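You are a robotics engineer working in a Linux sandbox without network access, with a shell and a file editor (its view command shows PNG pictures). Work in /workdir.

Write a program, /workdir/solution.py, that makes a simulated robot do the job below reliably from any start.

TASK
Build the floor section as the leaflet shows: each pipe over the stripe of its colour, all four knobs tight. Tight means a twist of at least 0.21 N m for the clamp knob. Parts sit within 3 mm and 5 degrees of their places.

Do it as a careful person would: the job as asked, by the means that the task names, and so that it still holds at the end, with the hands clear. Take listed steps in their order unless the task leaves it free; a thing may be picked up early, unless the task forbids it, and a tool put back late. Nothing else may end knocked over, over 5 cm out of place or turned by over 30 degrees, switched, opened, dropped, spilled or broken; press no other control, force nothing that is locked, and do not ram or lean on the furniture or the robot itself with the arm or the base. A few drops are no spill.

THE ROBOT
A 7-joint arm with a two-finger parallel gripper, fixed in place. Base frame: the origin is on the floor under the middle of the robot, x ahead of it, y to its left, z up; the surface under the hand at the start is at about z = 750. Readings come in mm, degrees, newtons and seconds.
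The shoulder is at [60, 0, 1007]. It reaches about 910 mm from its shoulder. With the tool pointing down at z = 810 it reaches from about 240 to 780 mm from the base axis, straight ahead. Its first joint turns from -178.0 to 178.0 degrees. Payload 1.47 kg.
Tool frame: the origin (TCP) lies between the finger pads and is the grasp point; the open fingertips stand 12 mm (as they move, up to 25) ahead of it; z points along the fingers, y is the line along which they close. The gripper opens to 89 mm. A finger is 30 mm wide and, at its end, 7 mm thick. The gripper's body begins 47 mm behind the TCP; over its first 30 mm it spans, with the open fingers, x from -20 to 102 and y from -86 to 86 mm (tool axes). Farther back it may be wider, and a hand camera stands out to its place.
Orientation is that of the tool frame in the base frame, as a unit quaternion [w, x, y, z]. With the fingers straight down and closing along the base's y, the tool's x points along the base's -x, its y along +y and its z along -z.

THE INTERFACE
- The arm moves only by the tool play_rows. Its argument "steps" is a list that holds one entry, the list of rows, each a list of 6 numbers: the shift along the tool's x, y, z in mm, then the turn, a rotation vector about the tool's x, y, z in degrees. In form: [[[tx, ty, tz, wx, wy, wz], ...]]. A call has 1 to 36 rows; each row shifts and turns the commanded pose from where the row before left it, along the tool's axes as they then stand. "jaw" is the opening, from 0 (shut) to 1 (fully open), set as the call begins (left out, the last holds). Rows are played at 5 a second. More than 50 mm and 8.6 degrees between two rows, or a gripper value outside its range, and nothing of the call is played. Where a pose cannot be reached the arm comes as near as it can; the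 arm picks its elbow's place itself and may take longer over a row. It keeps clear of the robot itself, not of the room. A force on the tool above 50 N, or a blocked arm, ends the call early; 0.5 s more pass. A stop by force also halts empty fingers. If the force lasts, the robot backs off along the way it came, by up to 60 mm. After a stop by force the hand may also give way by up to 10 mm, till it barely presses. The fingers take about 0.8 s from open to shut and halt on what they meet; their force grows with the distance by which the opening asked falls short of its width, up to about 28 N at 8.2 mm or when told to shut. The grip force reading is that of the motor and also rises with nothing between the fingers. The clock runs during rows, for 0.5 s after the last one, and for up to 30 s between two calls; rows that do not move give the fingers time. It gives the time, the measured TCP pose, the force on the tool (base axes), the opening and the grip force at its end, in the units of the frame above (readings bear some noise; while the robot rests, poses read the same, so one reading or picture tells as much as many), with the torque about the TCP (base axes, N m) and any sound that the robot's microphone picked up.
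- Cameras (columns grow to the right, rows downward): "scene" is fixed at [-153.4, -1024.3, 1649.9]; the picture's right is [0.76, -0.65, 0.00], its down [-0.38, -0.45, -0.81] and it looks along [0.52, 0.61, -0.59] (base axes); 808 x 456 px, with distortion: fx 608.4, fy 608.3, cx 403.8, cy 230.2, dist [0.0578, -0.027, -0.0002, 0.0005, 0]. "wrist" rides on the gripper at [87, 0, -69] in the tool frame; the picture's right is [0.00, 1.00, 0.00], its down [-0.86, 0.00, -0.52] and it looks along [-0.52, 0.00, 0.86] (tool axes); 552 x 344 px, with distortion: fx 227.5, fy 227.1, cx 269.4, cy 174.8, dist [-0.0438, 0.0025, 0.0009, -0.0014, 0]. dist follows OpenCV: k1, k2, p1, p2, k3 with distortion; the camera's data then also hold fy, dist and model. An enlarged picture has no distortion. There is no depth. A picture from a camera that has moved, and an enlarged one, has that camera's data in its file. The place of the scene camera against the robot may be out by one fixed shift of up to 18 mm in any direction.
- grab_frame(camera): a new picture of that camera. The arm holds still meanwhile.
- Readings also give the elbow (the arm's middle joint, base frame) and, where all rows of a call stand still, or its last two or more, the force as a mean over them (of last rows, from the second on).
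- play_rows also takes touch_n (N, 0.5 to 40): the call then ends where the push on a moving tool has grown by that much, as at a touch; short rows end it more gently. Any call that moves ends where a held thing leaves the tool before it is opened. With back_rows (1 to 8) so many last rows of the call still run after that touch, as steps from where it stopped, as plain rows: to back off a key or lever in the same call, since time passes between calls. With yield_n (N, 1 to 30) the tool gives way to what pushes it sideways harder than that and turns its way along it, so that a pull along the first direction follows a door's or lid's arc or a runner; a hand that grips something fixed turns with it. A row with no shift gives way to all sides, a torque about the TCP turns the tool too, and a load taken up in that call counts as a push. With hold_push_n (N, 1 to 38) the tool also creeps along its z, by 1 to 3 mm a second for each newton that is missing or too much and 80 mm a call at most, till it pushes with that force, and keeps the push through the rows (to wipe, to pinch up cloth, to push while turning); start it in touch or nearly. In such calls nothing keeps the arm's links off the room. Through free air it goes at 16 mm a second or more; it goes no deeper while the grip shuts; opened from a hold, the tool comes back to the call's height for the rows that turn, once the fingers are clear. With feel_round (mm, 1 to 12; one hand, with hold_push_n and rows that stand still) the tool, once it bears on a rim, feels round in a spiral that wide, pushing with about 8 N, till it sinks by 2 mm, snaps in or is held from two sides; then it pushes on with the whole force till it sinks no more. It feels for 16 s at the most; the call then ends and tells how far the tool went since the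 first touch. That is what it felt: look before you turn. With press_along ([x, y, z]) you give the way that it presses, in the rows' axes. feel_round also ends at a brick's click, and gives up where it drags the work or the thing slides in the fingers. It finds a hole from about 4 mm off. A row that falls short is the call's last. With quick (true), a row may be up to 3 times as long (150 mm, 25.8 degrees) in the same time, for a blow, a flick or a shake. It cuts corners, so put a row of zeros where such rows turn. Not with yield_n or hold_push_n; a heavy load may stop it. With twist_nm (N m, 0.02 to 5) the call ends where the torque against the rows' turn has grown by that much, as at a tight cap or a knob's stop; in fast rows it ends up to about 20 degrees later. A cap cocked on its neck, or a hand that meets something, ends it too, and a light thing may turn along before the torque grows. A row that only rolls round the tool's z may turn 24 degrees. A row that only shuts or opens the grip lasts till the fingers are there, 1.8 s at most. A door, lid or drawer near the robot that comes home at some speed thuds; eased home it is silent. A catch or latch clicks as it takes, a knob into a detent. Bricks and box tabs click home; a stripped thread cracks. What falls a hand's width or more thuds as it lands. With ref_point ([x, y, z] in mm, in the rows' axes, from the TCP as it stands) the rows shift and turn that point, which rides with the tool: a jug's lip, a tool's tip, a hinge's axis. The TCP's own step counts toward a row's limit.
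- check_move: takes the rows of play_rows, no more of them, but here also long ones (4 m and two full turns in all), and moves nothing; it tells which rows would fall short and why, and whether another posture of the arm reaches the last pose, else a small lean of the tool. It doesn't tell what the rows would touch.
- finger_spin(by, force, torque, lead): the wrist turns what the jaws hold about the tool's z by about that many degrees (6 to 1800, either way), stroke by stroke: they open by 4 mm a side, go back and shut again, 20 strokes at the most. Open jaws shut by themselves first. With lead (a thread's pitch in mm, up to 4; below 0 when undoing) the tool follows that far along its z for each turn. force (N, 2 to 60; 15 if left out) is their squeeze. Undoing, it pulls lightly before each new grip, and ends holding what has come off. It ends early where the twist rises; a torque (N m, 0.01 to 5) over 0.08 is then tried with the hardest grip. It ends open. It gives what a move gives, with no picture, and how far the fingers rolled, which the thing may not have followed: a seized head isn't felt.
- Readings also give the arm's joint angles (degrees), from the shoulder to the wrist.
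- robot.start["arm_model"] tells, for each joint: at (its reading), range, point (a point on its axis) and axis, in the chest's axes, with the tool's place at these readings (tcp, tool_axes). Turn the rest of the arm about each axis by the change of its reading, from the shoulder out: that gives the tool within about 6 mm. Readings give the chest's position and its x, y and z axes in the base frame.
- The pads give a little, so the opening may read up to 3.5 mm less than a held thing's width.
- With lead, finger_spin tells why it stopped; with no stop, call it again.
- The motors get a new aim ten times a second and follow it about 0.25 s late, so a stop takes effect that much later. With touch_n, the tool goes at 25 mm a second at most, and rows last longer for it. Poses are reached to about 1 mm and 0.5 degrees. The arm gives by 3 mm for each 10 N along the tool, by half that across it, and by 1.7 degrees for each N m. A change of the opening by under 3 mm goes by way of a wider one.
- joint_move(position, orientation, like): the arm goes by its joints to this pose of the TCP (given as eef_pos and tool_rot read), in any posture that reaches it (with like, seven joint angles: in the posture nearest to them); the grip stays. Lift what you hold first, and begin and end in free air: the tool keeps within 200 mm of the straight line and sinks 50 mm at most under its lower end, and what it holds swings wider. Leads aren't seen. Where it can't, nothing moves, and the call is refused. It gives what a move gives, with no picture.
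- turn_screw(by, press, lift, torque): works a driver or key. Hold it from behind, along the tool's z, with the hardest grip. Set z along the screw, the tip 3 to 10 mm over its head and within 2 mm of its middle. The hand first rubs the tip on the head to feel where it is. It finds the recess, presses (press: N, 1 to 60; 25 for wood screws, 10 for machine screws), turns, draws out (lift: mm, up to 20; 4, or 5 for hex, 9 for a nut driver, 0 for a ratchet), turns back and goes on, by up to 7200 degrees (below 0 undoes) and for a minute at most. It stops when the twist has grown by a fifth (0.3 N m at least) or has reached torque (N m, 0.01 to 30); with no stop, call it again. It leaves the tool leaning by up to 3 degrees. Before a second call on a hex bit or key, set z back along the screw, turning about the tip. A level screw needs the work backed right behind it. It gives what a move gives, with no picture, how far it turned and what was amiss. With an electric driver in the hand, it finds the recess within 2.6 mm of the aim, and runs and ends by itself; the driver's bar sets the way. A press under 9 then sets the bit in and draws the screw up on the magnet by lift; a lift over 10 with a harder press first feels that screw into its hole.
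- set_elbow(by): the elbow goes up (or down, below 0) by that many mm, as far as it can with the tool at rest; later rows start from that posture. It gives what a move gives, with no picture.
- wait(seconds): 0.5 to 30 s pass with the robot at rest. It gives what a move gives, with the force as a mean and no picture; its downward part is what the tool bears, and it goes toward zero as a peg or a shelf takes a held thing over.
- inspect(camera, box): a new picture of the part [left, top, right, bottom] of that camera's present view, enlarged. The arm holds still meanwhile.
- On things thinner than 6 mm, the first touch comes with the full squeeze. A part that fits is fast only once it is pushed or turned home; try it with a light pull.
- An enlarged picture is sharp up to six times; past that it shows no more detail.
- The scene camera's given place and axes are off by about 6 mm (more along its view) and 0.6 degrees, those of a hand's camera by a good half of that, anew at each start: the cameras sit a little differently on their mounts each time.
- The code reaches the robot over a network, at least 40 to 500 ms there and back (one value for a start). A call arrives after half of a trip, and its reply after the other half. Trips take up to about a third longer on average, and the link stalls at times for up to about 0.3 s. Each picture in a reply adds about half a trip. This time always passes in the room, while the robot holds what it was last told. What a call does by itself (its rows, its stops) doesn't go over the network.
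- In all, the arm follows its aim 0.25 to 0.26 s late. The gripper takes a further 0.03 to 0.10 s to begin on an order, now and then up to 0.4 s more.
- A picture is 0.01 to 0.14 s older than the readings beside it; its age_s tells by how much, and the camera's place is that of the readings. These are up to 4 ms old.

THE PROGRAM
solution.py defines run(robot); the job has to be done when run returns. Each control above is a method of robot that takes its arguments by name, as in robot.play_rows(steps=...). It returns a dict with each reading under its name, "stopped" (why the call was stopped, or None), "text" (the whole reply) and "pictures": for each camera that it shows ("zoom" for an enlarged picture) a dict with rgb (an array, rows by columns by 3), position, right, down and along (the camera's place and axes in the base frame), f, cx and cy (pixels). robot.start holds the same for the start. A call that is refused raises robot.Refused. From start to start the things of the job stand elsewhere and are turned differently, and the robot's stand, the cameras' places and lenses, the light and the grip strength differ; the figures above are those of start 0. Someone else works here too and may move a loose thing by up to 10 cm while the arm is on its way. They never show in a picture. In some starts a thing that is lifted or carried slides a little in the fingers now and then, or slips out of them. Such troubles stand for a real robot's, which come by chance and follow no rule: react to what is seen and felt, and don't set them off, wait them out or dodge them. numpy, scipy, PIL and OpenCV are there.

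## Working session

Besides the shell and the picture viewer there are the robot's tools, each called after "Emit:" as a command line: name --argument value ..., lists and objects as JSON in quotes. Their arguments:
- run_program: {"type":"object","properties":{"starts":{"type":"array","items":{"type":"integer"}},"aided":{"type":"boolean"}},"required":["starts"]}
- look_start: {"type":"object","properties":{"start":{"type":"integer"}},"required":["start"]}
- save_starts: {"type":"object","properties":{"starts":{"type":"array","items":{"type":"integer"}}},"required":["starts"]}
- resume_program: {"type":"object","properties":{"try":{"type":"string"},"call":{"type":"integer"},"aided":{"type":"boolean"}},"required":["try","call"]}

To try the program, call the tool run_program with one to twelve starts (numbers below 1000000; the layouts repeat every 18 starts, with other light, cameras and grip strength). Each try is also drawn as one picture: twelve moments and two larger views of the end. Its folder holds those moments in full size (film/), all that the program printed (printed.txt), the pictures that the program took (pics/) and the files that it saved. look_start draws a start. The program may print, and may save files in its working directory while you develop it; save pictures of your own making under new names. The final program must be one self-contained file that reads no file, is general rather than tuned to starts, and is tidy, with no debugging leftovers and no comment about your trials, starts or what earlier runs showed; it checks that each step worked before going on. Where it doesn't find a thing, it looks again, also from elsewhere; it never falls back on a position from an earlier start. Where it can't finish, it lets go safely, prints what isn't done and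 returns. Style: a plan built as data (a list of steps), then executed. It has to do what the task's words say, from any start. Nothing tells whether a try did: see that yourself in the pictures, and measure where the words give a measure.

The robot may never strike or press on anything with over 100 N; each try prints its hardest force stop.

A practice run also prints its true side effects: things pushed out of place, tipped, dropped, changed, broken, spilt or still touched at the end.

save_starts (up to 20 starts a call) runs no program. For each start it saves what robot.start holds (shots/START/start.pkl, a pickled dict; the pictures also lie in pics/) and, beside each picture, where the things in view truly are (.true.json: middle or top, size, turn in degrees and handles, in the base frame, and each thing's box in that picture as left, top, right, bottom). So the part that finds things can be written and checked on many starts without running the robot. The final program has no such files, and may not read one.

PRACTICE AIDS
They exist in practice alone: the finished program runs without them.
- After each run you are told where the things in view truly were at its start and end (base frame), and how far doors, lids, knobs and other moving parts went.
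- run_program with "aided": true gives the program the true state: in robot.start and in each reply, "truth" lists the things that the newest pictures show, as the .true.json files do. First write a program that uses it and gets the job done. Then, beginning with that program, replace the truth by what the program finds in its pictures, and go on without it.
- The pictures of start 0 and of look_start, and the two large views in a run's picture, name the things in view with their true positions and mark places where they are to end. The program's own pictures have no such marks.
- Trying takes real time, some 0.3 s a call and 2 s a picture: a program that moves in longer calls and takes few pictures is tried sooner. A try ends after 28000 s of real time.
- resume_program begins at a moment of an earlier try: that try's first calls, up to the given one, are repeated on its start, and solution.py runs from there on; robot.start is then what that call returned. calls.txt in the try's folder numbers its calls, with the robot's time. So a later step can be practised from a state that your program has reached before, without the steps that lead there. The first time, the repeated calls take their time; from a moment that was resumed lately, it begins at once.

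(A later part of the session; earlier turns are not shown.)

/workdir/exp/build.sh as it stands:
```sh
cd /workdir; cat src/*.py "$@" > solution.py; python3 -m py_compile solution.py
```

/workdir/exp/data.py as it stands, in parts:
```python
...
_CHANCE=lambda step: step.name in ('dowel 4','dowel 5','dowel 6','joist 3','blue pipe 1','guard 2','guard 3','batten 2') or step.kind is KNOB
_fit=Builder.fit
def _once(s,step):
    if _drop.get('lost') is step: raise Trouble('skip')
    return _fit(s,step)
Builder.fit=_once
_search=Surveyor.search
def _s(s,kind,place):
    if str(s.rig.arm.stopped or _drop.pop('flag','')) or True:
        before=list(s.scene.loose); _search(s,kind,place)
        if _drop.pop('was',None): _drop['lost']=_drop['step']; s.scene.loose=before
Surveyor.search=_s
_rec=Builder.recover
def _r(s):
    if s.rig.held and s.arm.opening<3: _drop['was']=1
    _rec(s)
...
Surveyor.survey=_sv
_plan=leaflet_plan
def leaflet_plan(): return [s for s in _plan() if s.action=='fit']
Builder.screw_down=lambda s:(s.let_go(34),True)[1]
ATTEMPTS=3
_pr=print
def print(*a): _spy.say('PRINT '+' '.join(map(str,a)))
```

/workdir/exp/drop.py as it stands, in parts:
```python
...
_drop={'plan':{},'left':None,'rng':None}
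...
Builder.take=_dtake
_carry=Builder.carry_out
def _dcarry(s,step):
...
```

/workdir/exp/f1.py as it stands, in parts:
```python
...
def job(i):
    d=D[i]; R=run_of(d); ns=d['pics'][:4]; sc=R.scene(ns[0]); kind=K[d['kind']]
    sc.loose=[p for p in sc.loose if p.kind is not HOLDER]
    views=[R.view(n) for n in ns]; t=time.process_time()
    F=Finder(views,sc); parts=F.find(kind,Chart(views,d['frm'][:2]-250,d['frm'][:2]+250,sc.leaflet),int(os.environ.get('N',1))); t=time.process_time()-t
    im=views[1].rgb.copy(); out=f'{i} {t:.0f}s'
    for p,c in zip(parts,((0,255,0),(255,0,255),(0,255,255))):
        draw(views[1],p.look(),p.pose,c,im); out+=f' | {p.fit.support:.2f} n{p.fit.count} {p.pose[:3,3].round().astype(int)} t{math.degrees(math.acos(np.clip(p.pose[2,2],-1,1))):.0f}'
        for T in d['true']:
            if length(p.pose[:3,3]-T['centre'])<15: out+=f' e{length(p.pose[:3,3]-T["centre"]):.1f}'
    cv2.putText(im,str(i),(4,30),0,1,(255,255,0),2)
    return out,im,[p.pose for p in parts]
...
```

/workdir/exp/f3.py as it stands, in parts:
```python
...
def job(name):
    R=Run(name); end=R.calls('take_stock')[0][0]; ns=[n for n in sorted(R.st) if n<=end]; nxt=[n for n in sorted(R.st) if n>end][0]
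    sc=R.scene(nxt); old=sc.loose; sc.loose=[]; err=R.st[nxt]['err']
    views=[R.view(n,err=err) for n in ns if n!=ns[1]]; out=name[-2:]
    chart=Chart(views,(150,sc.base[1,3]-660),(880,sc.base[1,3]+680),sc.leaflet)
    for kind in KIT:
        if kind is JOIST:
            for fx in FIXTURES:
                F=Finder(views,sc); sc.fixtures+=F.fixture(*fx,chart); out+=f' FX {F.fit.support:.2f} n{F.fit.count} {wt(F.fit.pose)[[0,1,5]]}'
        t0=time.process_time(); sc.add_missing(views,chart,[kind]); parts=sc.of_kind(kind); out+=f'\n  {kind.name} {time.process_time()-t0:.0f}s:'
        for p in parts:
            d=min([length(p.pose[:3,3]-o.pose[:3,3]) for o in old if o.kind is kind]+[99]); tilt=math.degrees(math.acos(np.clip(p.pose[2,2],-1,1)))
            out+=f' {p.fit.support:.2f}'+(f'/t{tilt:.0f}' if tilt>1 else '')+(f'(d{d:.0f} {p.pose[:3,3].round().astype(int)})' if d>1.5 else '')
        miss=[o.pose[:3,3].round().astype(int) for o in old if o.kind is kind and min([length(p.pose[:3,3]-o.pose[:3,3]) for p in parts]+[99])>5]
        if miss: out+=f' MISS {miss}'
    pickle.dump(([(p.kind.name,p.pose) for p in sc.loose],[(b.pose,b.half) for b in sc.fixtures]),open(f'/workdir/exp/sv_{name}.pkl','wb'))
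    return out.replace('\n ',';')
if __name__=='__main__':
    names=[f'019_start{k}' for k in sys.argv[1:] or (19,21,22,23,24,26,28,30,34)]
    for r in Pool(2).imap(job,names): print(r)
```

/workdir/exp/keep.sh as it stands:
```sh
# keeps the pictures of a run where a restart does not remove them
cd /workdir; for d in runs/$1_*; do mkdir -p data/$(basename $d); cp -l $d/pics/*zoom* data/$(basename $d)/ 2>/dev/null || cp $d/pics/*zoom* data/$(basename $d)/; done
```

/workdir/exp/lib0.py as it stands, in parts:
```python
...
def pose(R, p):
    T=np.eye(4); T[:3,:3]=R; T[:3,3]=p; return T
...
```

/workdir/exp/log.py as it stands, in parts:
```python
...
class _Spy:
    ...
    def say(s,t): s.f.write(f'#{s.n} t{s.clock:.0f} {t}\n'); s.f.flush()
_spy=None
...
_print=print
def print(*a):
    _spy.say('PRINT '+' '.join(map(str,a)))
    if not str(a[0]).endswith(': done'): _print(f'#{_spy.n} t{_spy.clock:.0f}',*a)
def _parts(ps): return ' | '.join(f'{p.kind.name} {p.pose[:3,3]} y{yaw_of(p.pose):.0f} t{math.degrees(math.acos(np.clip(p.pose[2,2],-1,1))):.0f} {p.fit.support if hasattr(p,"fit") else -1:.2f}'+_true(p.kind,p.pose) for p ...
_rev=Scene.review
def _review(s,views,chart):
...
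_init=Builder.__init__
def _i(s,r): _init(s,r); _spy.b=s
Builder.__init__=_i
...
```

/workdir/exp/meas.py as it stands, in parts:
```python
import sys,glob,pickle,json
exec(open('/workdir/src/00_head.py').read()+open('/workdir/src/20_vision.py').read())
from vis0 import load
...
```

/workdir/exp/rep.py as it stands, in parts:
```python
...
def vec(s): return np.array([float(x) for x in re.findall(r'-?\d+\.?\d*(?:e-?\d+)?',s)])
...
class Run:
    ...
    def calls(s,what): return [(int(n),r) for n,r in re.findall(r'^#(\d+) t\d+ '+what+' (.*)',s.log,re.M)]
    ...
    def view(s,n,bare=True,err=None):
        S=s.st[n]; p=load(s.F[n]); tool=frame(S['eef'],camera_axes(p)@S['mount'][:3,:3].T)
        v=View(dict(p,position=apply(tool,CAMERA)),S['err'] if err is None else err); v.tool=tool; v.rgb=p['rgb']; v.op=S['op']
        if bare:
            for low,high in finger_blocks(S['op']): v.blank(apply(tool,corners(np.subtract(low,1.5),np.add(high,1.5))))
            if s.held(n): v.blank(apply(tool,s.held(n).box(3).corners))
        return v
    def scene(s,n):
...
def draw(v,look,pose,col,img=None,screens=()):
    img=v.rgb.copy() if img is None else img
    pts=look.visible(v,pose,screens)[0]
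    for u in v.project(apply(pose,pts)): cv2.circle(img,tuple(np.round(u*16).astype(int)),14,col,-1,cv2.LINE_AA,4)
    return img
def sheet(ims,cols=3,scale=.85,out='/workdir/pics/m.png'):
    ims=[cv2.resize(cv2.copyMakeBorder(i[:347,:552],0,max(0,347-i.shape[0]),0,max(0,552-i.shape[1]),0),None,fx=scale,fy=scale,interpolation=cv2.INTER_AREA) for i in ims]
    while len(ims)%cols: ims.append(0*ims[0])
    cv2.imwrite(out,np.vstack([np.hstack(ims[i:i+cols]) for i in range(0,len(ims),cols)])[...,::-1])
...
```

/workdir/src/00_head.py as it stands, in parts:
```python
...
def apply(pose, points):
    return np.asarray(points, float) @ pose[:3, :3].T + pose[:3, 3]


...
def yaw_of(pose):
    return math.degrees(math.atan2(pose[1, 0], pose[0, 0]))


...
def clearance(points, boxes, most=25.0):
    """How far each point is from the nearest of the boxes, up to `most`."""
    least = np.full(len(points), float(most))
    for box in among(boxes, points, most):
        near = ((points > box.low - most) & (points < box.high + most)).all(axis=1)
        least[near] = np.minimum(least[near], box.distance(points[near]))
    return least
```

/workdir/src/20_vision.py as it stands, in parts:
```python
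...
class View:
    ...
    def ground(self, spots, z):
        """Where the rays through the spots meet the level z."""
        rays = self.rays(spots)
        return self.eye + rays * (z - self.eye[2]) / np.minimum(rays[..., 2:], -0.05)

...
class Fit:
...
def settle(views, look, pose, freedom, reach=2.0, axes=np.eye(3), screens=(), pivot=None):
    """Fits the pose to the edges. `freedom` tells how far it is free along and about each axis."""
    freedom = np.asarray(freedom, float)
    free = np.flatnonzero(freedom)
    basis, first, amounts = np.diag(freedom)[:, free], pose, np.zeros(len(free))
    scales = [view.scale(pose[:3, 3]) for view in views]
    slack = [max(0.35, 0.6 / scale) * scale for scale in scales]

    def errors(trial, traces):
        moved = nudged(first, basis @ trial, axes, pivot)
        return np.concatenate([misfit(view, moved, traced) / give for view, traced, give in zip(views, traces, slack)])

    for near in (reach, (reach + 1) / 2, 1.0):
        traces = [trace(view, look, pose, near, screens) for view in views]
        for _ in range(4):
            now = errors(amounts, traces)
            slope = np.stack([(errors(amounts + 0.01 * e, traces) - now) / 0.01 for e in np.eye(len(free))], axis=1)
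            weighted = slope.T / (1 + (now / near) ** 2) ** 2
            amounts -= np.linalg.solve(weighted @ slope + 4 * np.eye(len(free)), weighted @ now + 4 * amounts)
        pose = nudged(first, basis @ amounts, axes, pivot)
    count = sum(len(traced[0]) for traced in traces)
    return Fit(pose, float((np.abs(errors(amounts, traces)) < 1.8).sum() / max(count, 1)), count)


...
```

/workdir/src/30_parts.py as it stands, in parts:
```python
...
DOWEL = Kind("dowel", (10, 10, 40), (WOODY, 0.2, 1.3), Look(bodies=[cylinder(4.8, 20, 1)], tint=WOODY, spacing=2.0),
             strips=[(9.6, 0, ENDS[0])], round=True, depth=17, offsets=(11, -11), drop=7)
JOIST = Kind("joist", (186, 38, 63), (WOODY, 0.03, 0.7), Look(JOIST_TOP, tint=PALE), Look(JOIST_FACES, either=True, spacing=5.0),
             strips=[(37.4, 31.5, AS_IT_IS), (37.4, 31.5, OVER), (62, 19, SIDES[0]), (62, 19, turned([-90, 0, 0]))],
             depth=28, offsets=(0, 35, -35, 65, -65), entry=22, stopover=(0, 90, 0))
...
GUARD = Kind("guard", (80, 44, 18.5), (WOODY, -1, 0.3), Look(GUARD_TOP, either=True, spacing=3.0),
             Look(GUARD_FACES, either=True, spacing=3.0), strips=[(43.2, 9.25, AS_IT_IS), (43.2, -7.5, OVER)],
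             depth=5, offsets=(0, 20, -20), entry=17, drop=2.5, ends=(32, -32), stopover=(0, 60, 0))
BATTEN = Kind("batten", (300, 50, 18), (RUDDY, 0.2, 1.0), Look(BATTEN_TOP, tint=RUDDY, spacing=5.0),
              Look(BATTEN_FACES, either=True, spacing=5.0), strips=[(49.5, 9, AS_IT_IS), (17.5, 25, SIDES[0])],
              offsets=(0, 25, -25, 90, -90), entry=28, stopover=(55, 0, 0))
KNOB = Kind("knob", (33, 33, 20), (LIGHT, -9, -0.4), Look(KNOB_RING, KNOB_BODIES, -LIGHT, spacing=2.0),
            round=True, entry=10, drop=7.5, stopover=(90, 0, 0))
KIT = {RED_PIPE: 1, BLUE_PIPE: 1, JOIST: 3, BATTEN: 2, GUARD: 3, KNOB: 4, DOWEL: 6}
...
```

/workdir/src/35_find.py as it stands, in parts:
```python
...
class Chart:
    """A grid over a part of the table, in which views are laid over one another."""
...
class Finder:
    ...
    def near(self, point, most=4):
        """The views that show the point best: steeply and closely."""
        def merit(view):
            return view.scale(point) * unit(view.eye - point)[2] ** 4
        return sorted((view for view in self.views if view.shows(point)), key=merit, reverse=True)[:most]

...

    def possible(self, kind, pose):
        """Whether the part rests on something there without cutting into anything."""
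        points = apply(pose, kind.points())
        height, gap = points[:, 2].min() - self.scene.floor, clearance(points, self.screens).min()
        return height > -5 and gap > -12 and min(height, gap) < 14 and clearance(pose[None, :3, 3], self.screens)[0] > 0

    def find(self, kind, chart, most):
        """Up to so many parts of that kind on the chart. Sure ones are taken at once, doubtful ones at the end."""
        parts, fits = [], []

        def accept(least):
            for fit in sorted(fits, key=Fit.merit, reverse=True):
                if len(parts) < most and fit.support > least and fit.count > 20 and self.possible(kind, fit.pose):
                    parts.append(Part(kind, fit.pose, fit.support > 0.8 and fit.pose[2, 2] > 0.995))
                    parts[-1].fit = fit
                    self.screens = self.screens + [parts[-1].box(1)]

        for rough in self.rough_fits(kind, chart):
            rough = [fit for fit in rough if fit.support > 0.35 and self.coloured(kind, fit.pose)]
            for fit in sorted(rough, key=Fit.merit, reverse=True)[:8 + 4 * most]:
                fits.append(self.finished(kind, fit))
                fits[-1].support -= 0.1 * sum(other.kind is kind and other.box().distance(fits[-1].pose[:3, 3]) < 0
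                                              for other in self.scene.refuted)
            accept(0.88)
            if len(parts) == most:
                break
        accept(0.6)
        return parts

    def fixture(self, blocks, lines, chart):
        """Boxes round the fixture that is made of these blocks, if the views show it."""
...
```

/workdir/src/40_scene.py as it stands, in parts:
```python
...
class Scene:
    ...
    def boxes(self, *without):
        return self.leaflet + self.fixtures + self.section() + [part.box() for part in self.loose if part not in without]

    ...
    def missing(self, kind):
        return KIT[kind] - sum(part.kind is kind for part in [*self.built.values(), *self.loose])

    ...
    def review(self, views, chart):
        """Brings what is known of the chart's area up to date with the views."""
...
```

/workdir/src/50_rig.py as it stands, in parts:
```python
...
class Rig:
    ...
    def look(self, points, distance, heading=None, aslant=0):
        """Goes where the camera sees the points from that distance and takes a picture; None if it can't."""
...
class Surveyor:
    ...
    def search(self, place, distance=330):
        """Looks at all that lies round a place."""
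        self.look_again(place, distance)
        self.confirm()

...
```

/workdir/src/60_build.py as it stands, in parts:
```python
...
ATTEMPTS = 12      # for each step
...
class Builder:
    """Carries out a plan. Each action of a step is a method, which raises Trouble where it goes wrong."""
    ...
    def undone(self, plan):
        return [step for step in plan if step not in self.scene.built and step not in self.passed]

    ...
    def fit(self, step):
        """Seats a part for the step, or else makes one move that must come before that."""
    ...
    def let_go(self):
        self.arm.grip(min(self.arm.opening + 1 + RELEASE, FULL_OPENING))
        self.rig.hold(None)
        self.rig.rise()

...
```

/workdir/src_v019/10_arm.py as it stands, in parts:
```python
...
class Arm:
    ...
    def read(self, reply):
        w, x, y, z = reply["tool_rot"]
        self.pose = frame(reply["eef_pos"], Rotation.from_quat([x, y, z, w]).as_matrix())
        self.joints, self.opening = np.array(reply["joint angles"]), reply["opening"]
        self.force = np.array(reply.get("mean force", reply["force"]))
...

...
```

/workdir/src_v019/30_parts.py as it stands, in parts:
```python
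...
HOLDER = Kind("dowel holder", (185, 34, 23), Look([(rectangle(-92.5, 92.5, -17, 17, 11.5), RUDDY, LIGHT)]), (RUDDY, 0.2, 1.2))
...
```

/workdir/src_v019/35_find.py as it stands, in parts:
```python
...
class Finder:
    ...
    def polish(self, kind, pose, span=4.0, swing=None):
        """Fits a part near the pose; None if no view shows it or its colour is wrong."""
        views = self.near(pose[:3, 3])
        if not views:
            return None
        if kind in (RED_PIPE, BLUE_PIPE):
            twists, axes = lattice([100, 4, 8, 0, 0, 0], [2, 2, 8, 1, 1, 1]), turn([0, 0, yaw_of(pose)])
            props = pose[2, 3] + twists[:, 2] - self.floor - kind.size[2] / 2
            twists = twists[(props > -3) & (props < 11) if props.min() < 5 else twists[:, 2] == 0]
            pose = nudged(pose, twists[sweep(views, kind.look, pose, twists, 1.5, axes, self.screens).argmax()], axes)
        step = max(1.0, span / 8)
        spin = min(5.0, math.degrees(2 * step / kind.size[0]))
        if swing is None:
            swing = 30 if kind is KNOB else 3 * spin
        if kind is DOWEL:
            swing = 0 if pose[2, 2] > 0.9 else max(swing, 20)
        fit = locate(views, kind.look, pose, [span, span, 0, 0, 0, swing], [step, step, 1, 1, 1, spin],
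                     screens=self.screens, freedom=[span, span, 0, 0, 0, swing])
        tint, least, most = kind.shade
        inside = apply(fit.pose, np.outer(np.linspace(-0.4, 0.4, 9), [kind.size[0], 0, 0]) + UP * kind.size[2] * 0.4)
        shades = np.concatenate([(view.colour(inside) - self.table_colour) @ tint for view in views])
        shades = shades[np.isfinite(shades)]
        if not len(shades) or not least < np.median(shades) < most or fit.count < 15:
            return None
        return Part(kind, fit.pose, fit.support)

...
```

```bash
cd /workdir && python3 - <<'E'
def sub(path,old,new,count=1):
    s=open(path).read(); assert old in s,(path,old); open(path,'w').write(s.replace(old,new,count))
sub('src/20_vision.py','''    freedom = np.asarray(freedom, float)
    free = np.flatnonzero''','''    if not views:
        return Fit(pose, 0.0, 0)
    freedom = np.asarray(freedom, float)
    free = np.flatnonzero''')
sub('exp/log.py',"def _i(s,r): _init(s,r); _spy.b=s","def _i(s,r): _init(s,r); _spy.b=s; s.failures=(Exception,)")
sub('exp/log.py',"def print(*a):\n","def print(*a):\n    import sys,traceback\n    e=sys.exc_info()[1]\n    if e is not None and not isinstance(e,(Trouble,_spy.Refused)): _spy.say('CRASH '+traceback.format_exc()); _print('CRASH',traceback.format_exc()[-400:])\n")
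E
grep -v "^   #" runs/020_start18/log.txt | cut -c1-600; tail -12 runs/020_start18/log.txt | cut -c1-200; sh exp/keep.sh 020
```

```text
#16 t39 calibrate_camera [1.6, 3.15, -1.45, -0.21, -0.44, 0.18] base [568.2 -47.4 776.    0.    0.  -85.4]
#49 t80 REFUSED joint_move it found no way there; nothing moved
#57 t87 calibrate_camera [1.49, 2.95, -1.15, -0.25, -0.35, -0.11] base [568.3 -47.3 776.    0.    0.  -85.1]
#49 t80 REFUSED joint_move it found no way there; nothing moved
   #50 t82 play_rows 6 {} [248.5, -182.2, 1016.8] F[-0.4, -0.4, -0.9] op0.0 g20.8 
   #52 t84 play_rows 6 {} [315.7, -65.4, 1015.8] F[0.1, -0.1, -1.0] op0.0 g20.8 
   #54 t86 play_rows 6 {} [312.6, 70.5, 1012.0] F[-0.1, -0.1, -0.2] op0.0 g19.7 
   #56 t87 play_rows 6 {} [242.8, 186.3, 1012.5] F[0.9, 0.0, -0.1] op0.0 g20.3 
#57 t87 calibrate_camera [1.49, 2.95, -1.15, -0.25, -0.35, -0.11] base [568.3 -47.3 776.    0.    0.  -85.1]
   #58 t124 play_rows 30 {} [467.5, -524.1, 911.5] F[-0.1, 0.0, -0.3] op0.0 g20.6 
   #60 t128 play_rows 14 {} [453.6, -508.6, 913.4] F[0.4, 0.7, -0.1] op0.0 g20.5 
   #62 t129 joint_move  {} [452.8, -508.2, 915.1] F[0.3, -0.1, -0.7] op0.0 g20.8 
   #63 t132 play_rows 12 {} [436.0, -465.7, 904.3] F[-0.2, -1.0, -1.2] op0.0 g20.6 
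   #65 t136 play_rows 12 {} [472.3, -494.1, 914.5] F[0.8, 0.3, 0.6] op0.0 g20.2 
   #67 t139 play_rows 14 {} [482.8, -509.4, 915.8] F[0.2, 0.0, -0.6] op0.0 g20.4 
```

```bash
cd /workdir && cat > exp/rv.py <<'E'
# replays a review: RUN call [n views]
exec(open('/workdir/exp/rep.py').read().split("if __name__")[0])
import time
def desc(p): return f'{p.kind.name} {p.pose[:3,3]} y{yaw_of(p.pose):.0f} t{math.degrees(math.acos(np.clip(p.pose[2,2],-1,1))):.0f} '+(f'{p.fit.support:.2f} n{p.fit.count}' if hasattr(p,'fit') else '')
def setup(name,n):
    R=Run(name); m=re.search(rf'^#{n} t\d+ review (\d+) views at \[(.*?)\] r(\d+)',R.log,re.M)
    ns=[k for k in sorted(R.st) if k<=n][-(int(m[1]) if m else 5):]; sc=R.scene(ns[-1]); views=[R.view(k) for k in ns]
    c,r=(vec(m[2]),float(m[3])) if m else (np.mean([v.ground(v.centre,765)[:2] for v in views],axis=0),170)
    return R,sc,views,Chart(views,c-r,c+r,sc.leaflet)
def paint(views,sc,before=()):
    ims=[]
    for v in views:
        im=v.rgb.copy()
        for p in sc.loose: draw(v,p.look(),p.pose,(0,255,255) if p in before else (0,255,0),im)
        ims.append(im)
    return ims
if __name__=='__main__':
    ims=[]
    for n in sys.argv[2:]:
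        R,sc,views,chart=setup(sys.argv[1],int(n)); before=list(sc.loose); print('missing',[k.name for k in KIT if sc.missing(k)]); t=time.time()
        sc.review(views,chart); print(f'{time.time()-t:.0f}s gone',[desc(p) for p in before if p not in sc.loose],'new',[desc(p) for p in sc.loose if p not in before],'missing',[k.name for k in KIT if sc.missing(k)])
        ims+=paint(views,sc,before)[:6]; ims+=[0*ims[0]]*(-len(ims)%3)
    sheet(ims,3,.95)
E
OMP_NUM_THREADS=1 python3 exp/rv.py 020_start18 68
```

```text
missing ['guard']
4s gone [] new ['guard [ 486.2 -412.8  775.1] y-5 t179 0.71 n425'] missing []
```

View /workdir/pics/m.png

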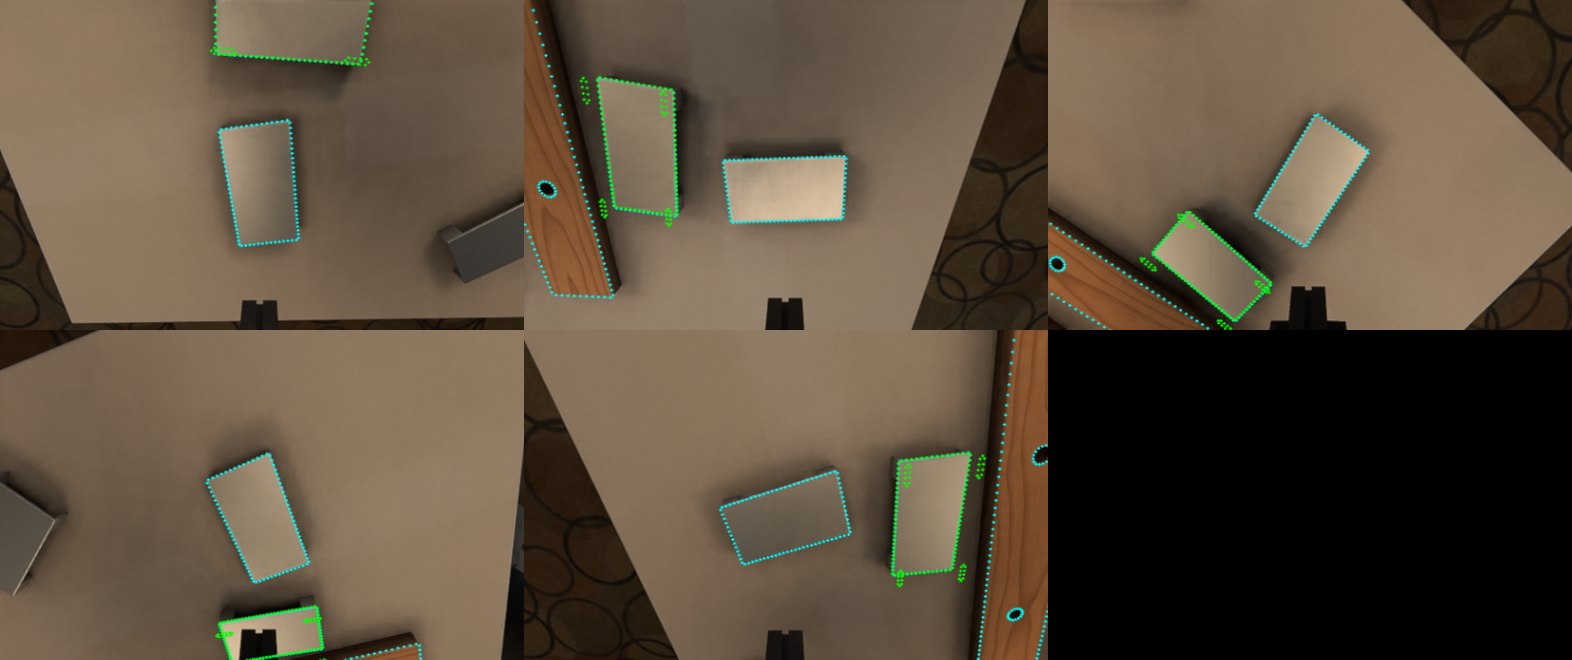

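```bash
cd /workdir && cat > exp/ed.py <<'E'
def sub(path,old,new,count=1):
    path='/workdir/'+path; s=open(path).read(); assert old in s,(path,old); open(path,'w').write(s.replace(old,new,count))
def cut(path,a,b,new):
    path='/workdir/'+path; s=open(path).read(); i=s.index(a); j=s.index(b,i) if b else len(s); open(path,'w').write(s[:i]+new+s[j:])
E
python3 - <<'E'
exec(open('exp/ed.py').read())
cut('src/35_find.py',"    def possible(","    def find(",'''    def possible(self, kind, pose):
        """Whether the part rests on something there, cuts into nothing and doesn't owe its edges to another thing."""
        points = apply(pose, kind.points())
        height, gap = points[:, 2].min() - self.scene.floor, clearance(points, self.screens).min()
        edges = [apply(pose, (kind.all_round or kind.look).edges(view, pose)[0]) for view in self.near(pose[:3, 3], 1)]
        return (height > -5 and gap > -12 and min(height, gap) < 14 and clearance(pose[None, :3, 3], self.screens)[0] > 0
                and all(np.mean(clearance(seen, self.screens) < 0.3) < 0.45 for seen in edges))

''')
s=open('exp/f3.py').read()
s=s.replace("R=Run(name); end=R.calls('take_stock')[0][0];","R=Run(name); end=R.calls('calibrate_camera')[1][0];")
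s=s.replace("sc.loose=[]; err","sc.loose=[]; sc.fixtures=[]; err").replace("F.fixture(*fx,chart)","F.fixture(*fx,Chart(views,chart.low,chart.high,sc.boxes()))")
s=s.replace("names=[f'019_start{k}' for","names=[k if '_' in str(k) else f'019_start{k}' for")
open('exp/f3.py','w').write(s)
s=open('exp/f1.py').read()
s=s.replace("    sc.loose=[p for p in sc.loose if p.kind is not HOLDER]\n","")
open('exp/f1.py','w').write(s)
E
export OMP_NUM_THREADS=1; python3 exp/f3.py 020_start18 28; python3 exp/f1.py 5 0.55 guard
```

```text
18; red pipe 5s: 0.96; blue pipe 8s: 0.98 FX 0.92 n907 [364.9 269.9  90.1] FX 0.78 n648 [373.4 -44.7  90.1]; joist 4s: 0.99 1.00 0.96; batten 5s: 0.99 0.91; guard 12s: 0.98 1.00 0.84(d99 [ 647 -545  759]); knob 4s: 1.00 0.98 1.00 0.94; dowel 2s: 1.00 1.00 0.99 0.94 1.00 1.00
28; red pipe 5s: 0.96; blue pipe 5s: 0.91 FX 0.98 n678 [365.1 420.   90.1] FX 0.69 n536 [357.4 120.7  85.8]; joist 21s: 0.94 0.95 0.83; batten 5s: 0.96 0.97; guard 2s: 1.00 1.00 1.00; knob 4s: 1.00(d2 [433 473 762]) 1.00 1.00(d2 [499 459 762]) 1.00; dowel 2s: 0.98 0.94 0.90 0.88 1.00 1.00
7 4s | 0.73 n299 [ 416 -344  762] t10
8 4s | 0.65 n101 [464 -61 785] t0
19 1s | 1.00 n254 [ 436 -400  759] t0
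20 1s | 0.99 n328 [ 436 -117  798] t19
30 4s | 0.67 n288 [526   8 781] t6 e11.0
31 4s | 0.65 n471 [ 507 -125  784] t174
41 4s | 0.84 n488 [ 660 -337  759] t180
42 1s | 1.00 n328 [ 652 -129  759] t0 e0.5
52 1s | 1.00 n300 [ 459 -201  769] t15
63 4s | 0.63 n419 [ 586 -130  789] t175
73 1s | 1.00 n328 [ 583 -129  769] t16
74 1s | 1.00 n328 [554 -61 770] t17
83 4s | 0.82 n488 [613 -87 759] t180 e0.5
84 4s | 0.66 n488 [614 -87 759] t180
95 4s | 0.77 n488 [ 453 -388  759] t180
96 1s | 1.00 n328 [ 628 -335  759] t0 e0.6
```

View /workdir/pics/m.png

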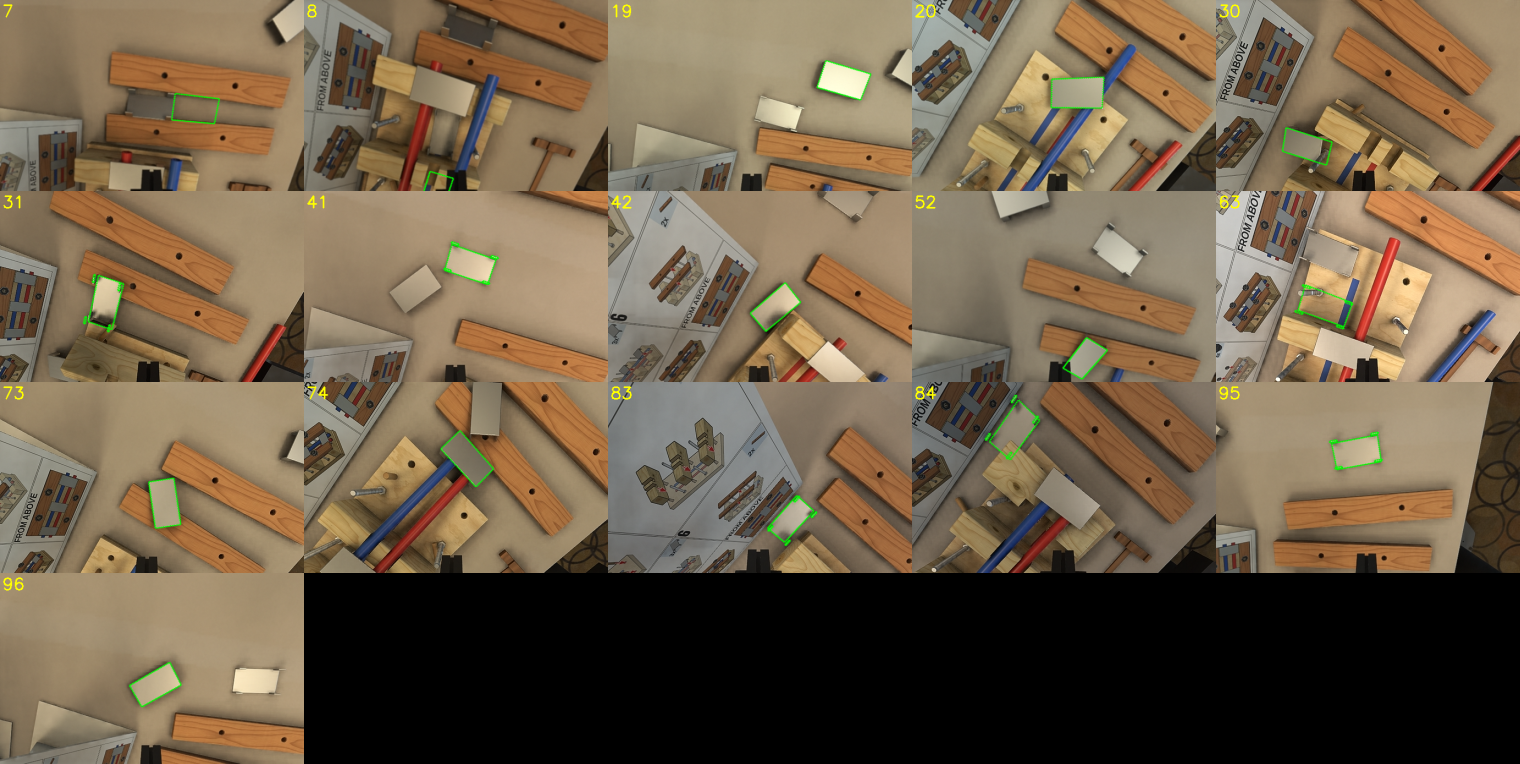

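```bash
cd /workdir && python3 - <<'E'
exec(open('exp/ed.py').read())
cut('exp/drop.py',"_carry=Builder.carry_out",None,'''_fit=Builder.fit
def _dfit(s,step):
    _drop['step']=step
    try: return _fit(s,step)
    finally: _drop['left']=None
Builder.fit=_dfit
_exec=Builder.execute
def _dexec(s,plan):
    for _ in range(_SKIP+1):
        _exec(s,plan)
        if not s.undone(plan): break
        print('SKIPPED',s.undone(plan)[0].name); s.passed.add(s.undone(plan)[0])
Builder.execute=_dexec
''')
open('exp/nospin.py','w').write('''
_plan=leaflet_plan
def leaflet_plan(): return [s for s in _plan() if s.action!='tighten']
Builder.screw_down=lambda s:(s.let_go(),True)[1]
''')
open('exp/d1.py','w').write('''
_SEED='b'; _SKIP=1; ATTEMPTS=7
_CHANCE=lambda step: {DOWEL:0.2,JOIST:0.25,GUARD:0.3,BATTEN:0.25,KNOB:0.25}.get(step.kind,0.25)
_pr=print
def print(*a):
    _pr(*a) if 'SKIPPED' in str(a[0]) or __import__('sys').exc_info()[0] not in (None,Trouble) or 'Not done' in str(a[0]) else _spy.say('PRINT '+' '.join(map(str,a)))
''')
E
sh exp/build.sh exp/log.py exp/drop.py exp/nospin.py exp/d1.py; rm -rf src_v021; cp -r src src_v021
```

```text
(no output)
```

Emit:
run_program --starts '[18,20,21,22,24,25,27,29,31,32,33,35]' --aided true

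```text
start 18: the program ran to its end; ended at 3039 s after 1912 calls; force stops 0; side effects: none; picture: runs/021_start18/film.png
truly, at the start (base frame, mm): floor section base middle [568.0, -47.0, 808.0], turned -85.0 degrees; fluted dowel middle [420.0, 187.0, 770.0], turned 3.0 degrees; fluted dowel middle [442.0, 423.0, 770.0], turned -107.0 degrees; fluted dowel middle [760.0, 332.0, 770.0], turned -59.0 degrees; fluted dowel middle [492.0, 447.0, 770.0], turned 45.0 degrees; fluted dowel middle [474.0, 250.0, 770.0], turned 153.0 degrees; fluted dowel middle [555.0, 413.0, 770.0], turned -50.0 degrees; notched joist middle [542.0, 167.0, 781.0], turned -86.0 degrees; pipe guard middle [486.0, -413.0, 759.0], turned -95.0 degrees; notched joist middle [643.0, 257.0, 781.0], turned 78.0 degrees; pipe guard middle [647.0, -545.0, 759.0], turned 123.0 degrees; notched joist middle [615.0, 341.0, 781.0], turned -92.0 degrees; pipe guard middle [468.0, -507.0, 759.0], turned 6.0 degrees; red pipe middle [350.0, -45.0, 766.0], turned -90.0 degrees; blue pipe middle [396.0, -45.0, 766.0], turned -90.0 degrees; floor batten middle [516.0, -256.0, 759.0], turned -4.0 degrees
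truly, at the end (base frame, mm): floor section base middle [555.0, -44.0, 808.0], turned -83.0 degrees; fluted dowel middle [573.0, 133.0, 755.0], turned -134.0 degrees; notched joist middle [540.0, 80.0, 807.0], turned -83.0 degrees; pipe guard middle [541.0, 79.0, 832.0], turned -83.0 degrees; notched joist middle [555.0, -44.0, 807.0], turned 97.0 degrees; pipe guard middle [572.0, -167.0, 832.0], turned 98.0 degrees; notched joist middle [570.0, -168.0, 807.0], turned -83.0 degrees; pipe guard middle [557.0, -44.0, 832.0], turned 97.0 degrees; red pipe middle [538.0, -46.0, 830.0], turned 97.0 degrees; blue pipe middle [573.0, -44.0, 830.0], turned -83.0 degrees; floor batten middle [488.0, -52.0, 848.0], turned -83.0 degrees; floor batten middle [622.0, -36.0, 848.0], turned -83.0 degrees; clamp knob middle [630.0, -95.0, 875.0], turned -39.0 degrees; clamp knob middle [615.0, 24.0, 875.0], turned 106.0 degrees; clamp knob middle [597.0, 427.0, 760.0], turned -167.0 degrees; clamp knob middle [480.0, 8.0, 875.0], turned -128.0 degrees
#858 t1414 SKIPPED dowel 6
#1911 t3038 SKIPPED knob 4
#1912 t3039 Not done: inspect the section
calls 1912 pics 528 clock 3038.7 cpu 369

start 20: the program ran to its end; ended at 1493 s after 912 calls; force stops 0; side effects: none; picture: runs/021_start20/film.png
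truly, at the start (base frame, mm): floor section base middle [444.0, 74.0, 808.0], turned -83.0 degrees; fluted dowel middle [217.0, 221.0, 770.0], turned -33.0 degrees; fluted dowel middle [361.0, 332.0, 770.0], turned -45.0 degrees; fluted dowel middle [342.0, 377.0, 770.0], turned 73.0 degrees; fluted dowel middle [248.0, 247.0, 770.0], turned 27.0 degrees; fluted dowel middle [501.0, 539.0, 770.0], turned -37.0 degrees; fluted dowel middle [348.0, 437.0, 770.0], turned 111.0 degrees; notched joist middle [460.0, 278.0, 781.0], turned -89.0 degrees; pipe guard middle [312.0, -421.0, 759.0], turned 144.0 degrees; notched joist middle [554.0, 348.0, 781.0], turned -90.0 degrees; pipe guard middle [464.0, -402.0, 759.0], turned 13.0 degrees; notched joist middle [479.0, 422.0, 781.0], turned -97.0 degrees; pipe guard middle [733.0, -341.0, 759.0], turned 58.0 degrees; red pipe middle [250.0, 55.0, 766.0], turned -90.0 degrees; blue pipe middle [296.0, 55.0, 766.0], turned -90.0 degrees; floor batten middle [396.0, -149.0, 759.0], turned 0.0 degrees
truly, at the end (base frame, mm): floor section base middle [434.0, 125.0, 808.0], turned -96.0 degrees; fluted dowel middle [501.0, 539.0, 770.0], turned -37.0 degrees; notched joist middle [448.0, 249.0, 807.0], turned -96.0 degrees; pipe guard middle [421.0, 1.0, 832.0], turned -96.0 degrees; notched joist middle [435.0, 125.0, 807.0], turned -96.0 degrees; pipe guard middle [449.0, 249.0, 832.0], turned 84.0 degrees; notched joist middle [421.0, 1.0, 807.0], turned -96.0 degrees; pipe guard middle [437.0, 125.0, 832.0], turned 84.0 degrees; red pipe middle [417.0, 129.0, 830.0], turned -96.0 degrees; blue pipe middle [453.0, 124.0, 830.0], turned -96.0 degrees; floor batten middle [367.0, 132.0, 848.0], turned 84.0 degrees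; floor batten middle [501.0, 118.0, 848.0], turned 83.0 degrees; clamp knob middle [508.0, 177.0, 875.0], turned -156.0 degrees; clamp knob middle [495.0, 58.0, 875.0], turned -97.0 degrees; clamp knob middle [373.0, 192.0, 875.0], turned 99.0 degrees; clamp knob middle [360.0, 73.0, 875.0], turned -125.0 degrees
ation matrix:
>     '((srcSz == Size(3, 1) || srcSz == Size(1, 3)) && srccn == 1) || (srcSz == Size(1, 1) && srccn == 3) || (srcSz == Size(3, 3) && srccn == 1)'
> where
>     'srcSz' is [1 x 0]


#93 t190 fit dowel 1: OpenCV(4.12.0) /io/opencv/modules/calib3d/src/calibration_base.cpp:131: error: (-2:Unspecified error) in function 'void cv::Rodrigues(cv::InputArray, cv::OutputArray, cv::OutputArray)'
> Input matrix must be 1x3 or 3x1 for a rotation vector, or 3x3 for a rotation matrix:
>     '((srcSz == Size(3, 1) || srcSz == Size(1, 3)) && srccn == 1) || (srcSz == Size(1, 1) && srccn == 3) || (srcSz == Size(3, 3) && srccn == 1)'
> where
>     'srcSz' is [1 x 0]

CRASH tion_base.cpp:131: error: (-2:Unspecified error) in function 'void cv::Rodrigues(cv::InputArray, cv::OutputArray, cv::OutputArray)'
> Input matrix must be 1x3 or 3x1 for a rotation vector, or 3x3 for a rotation matrix:
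>     '((srcSz == Size(3, 1) || srcSz == Size(1, 3)) && srccn == 1) || (srcSz == Size(1, 1) && srccn == 3) || (srcSz == Size(3, 3) && srccn == 1)'
> where
>     'srcSz' is [1 x 0]


#93 t190 fit dowel 1: OpenCV(4.12.0) /io/opencv/modules/calib3d/src/calibration_base.cpp:131: error: (-2:Unspecified error) in function 'void cv::Rodrigues(cv::InputArray, cv::OutputArray, cv::OutputArray)'
> Input matrix must be 1x3 or 3x1 for a rotation vector, or 3x3 for a rotation matrix:
>     '((srcSz == Size(3, 1) || srcSz == Size(1, 3)) && srccn == 1) || (srcSz == Size(1, 1) && srccn == 3) || (srcSz == Size(3, 3) && srccn == 1)'
> where
>     'srcSz' is [1 x 0]

CRASH tion_base.cpp:131: error: (-2:Unspecified error) in function 'void cv::Rodrigues(cv::InputArray, cv::OutputArray, cv::OutputArray)'
> Input matrix must be 1x3 or 3x1 for a rotation vector, or 3x3 for a rotation matrix:
>     '((srcSz == Size(3, 1) || srcSz == Size(1, 3)) && srccn == 1) || (srcSz == Size(1, 1) && srccn == 3) || (srcSz == Size(3, 3) && srccn == 1)'
> where
>     'srcSz' is [1 x 0]


#93 t190 fit dowel 1: OpenCV(4.12.0) /io/opencv/modules/calib3d/src/calibration_base.cpp:131: error: (-2:Unspecified error) in function 'void cv::Rodrigues(cv::InputArray, cv::OutputArray, cv::OutputArray)'
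> Input matrix must be 1x3 or 3x1 for a rotation vector, or 3x3 for a rotation matrix:
>     '((srcSz == Size(3, 1) || srcSz == Size(1, 3)) && srccn == 1) || (srcSz == Size(1, 1) && srccn == 3) || (srcSz == Size(3, 3) && srccn == 1)'
> where
>     'srcSz' is [1 x 0]

#93 t190 SKIPPED dowel 1
calls 912 pics 192 clock 1493.2 cpu 119

start 21: the program ran to its end; ended at 480 s after 277 calls; force stops 0; side effects: none; picture: runs/021_start21/film.png
truly, at the start (base frame, mm): floor section base middle [438.0, 15.0, 808.0], turned -92.0 degrees; fluted dowel middle [330.0, 264.0, 770.0], turned -110.0 degrees; fluted dowel middle [583.0, 216.0, 770.0], turned -6.0 degrees; fluted dowel middle [480.0, 467.0, 770.0], turned -130.0 degrees; fluted dowel middle [327.0, 198.0, 770.0], turned -124.0 degrees; fluted dowel middle [195.0, 81.0, 770.0], turned -130.0 degrees; fluted dowel middle [297.0, 331.0, 770.0], turned -53.0 degrees; notched joist middle [453.0, 229.0, 781.0], turned -82.0 degrees; pipe guard middle [319.0, -439.0, 759.0], turned -103.0 degrees; notched joist middle [609.0, 484.0, 781.0], turned -74.0 degrees; pipe guard middle [438.0, -398.0, 759.0], turned -91.0 degrees; notched joist middle [501.0, 387.0, 781.0], turned -82.0 degrees; pipe guard middle [613.0, -382.0, 759.0], turned 22.0 degrees; red pipe middle [244.0, 9.0, 766.0], turned -93.0 degrees; blue pipe middle [290.0, 6.0, 766.0], turned -93.0 degrees; floor batten middle [370.0, -202.0, 759.0], turned 0.0 degrees
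truly, at the end (base frame, mm): floor section base middle [438.0, 15.0, 808.0], turned -92.0 degrees; fluted dowel middle [298.0, 255.0, 765.0], turned -72.0 degrees; fluted dowel middle [382.0, 142.0, 778.0], turned 16.0 degrees; fluted dowel middle [512.0, 563.0, 755.0], turned -16.0 degrees; fluted dowel middle [502.0, 139.0, 778.0], turned -83.0 degrees; fluted dowel middle [378.0, 17.0, 778.0], turned -151.0 degrees; fluted dowel middle [498.0, 14.0, 778.0], turned -6.0 degrees; notched joist middle [453.0, 229.0, 781.0], turned -82.0 degrees; pipe guard middle [319.0, -439.0, 759.0], turned -103.0 degrees; notched joist middle [609.0, 484.0, 781.0], turned -74.0 degrees; pipe guard middle [438.0, -398.0, 759.0], turned -91.0 degrees; notched joist middle [501.0, 387.0, 781.0], turned -82.0 degrees; pipe guard middle [613.0, -382.0, 759.0], turned 22.0 degrees; red pipe middle [244.0, 9.0, 766.0], turned -93.0 degrees; blue pipe middle [290.0, 6.0, 766.0], turned -93.0 degrees; floor batten middle [370.0, -202.0, 759.0], turned 0.0 degrees
2.0) /io/opencv/modules/calib3d/src/calibration_base.cpp:131: error: (-2:Unspecified error) in function 'void cv::Rodrigues(cv::InputArray, cv::OutputArray, cv::OutputArray)'
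> Input matrix must be 1x3 or 3x1 for a rotation vector, or 3x3 for a rotation matrix:
>     '((srcSz == Size(3, 1) || srcSz == Size(1, 3)) && srccn == 1) || (srcSz == Size(1, 1) && srccn == 3) || (srcSz == Size(3, 3) && srccn == 1)'
> where
>     'srcSz' is [1 x 0]

CRASH tion_base.cpp:131: error: (-2:Unspecified error) in function 'void cv::Rodrigues(cv::InputArray, cv::OutputArray, cv::OutputArray)'
> Input matrix must be 1x3 or 3x1 for a rotation vector, or 3x3 for a rotation matrix:
>     '((srcSz == Size(3, 1) || srcSz == Size(1, 3)) && srccn == 1) || (srcSz == Size(1, 1) && srccn == 3) || (srcSz == Size(3, 3) && srccn == 1)'
> where
>     'srcSz' is [1 x 0]


#276 t474 fit dowel 6: OpenCV(4.12.0) /io/opencv/modules/calib3d/src/calibration_base.cpp:131: error: (-2:Unspecified error) in function 'void cv::Rodrigues(cv::InputArray, cv::OutputArray, cv::OutputArray)'
> Input matrix must be 1x3 or 3x1 for a rotation vector, or 3x3 for a rotation matrix:
>     '((srcSz == Size(3, 1) || srcSz == Size(1, 3)) && srccn == 1) || (srcSz == Size(1, 1) && srccn == 3) || (srcSz == Size(3, 3) && srccn == 1)'
> where
>     'srcSz' is [1 x 0]

CRASH tion_base.cpp:131: error: (-2:Unspecified error) in function 'void cv::Rodrigues(cv::InputArray, cv::OutputArray, cv::OutputArray)'
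> Input matrix must be 1x3 or 3x1 for a rotation vector, or 3x3 for a rotation matrix:
>     '((srcSz == Size(3, 1) || srcSz == Size(1, 3)) && srccn == 1) || (srcSz == Size(1, 1) && srccn == 3) || (srcSz == Size(3, 3) && srccn == 1)'
> where
>     'srcSz' is [1 x 0]


#276 t474 fit dowel 6: OpenCV(4.12.0) /io/opencv/modules/calib3d/src/calibration_base.cpp:131: error: (-2:Unspecified error) in function 'void cv::Rodrigues(cv::InputArray, cv::OutputArray, cv::OutputArray)'
> Input matrix must be 1x3 or 3x1 for a rotation vector, or 3x3 for a rotation matrix:
>     '((srcSz == Size(3, 1) || srcSz == Size(1, 3)) && srccn == 1) || (srcSz == Size(1, 1) && srccn == 3) || (srcSz == Size(3, 3) && srccn == 1)'
> where
>     'srcSz' is [1 x 0]

#276 t474 SKIPPED dowel 6
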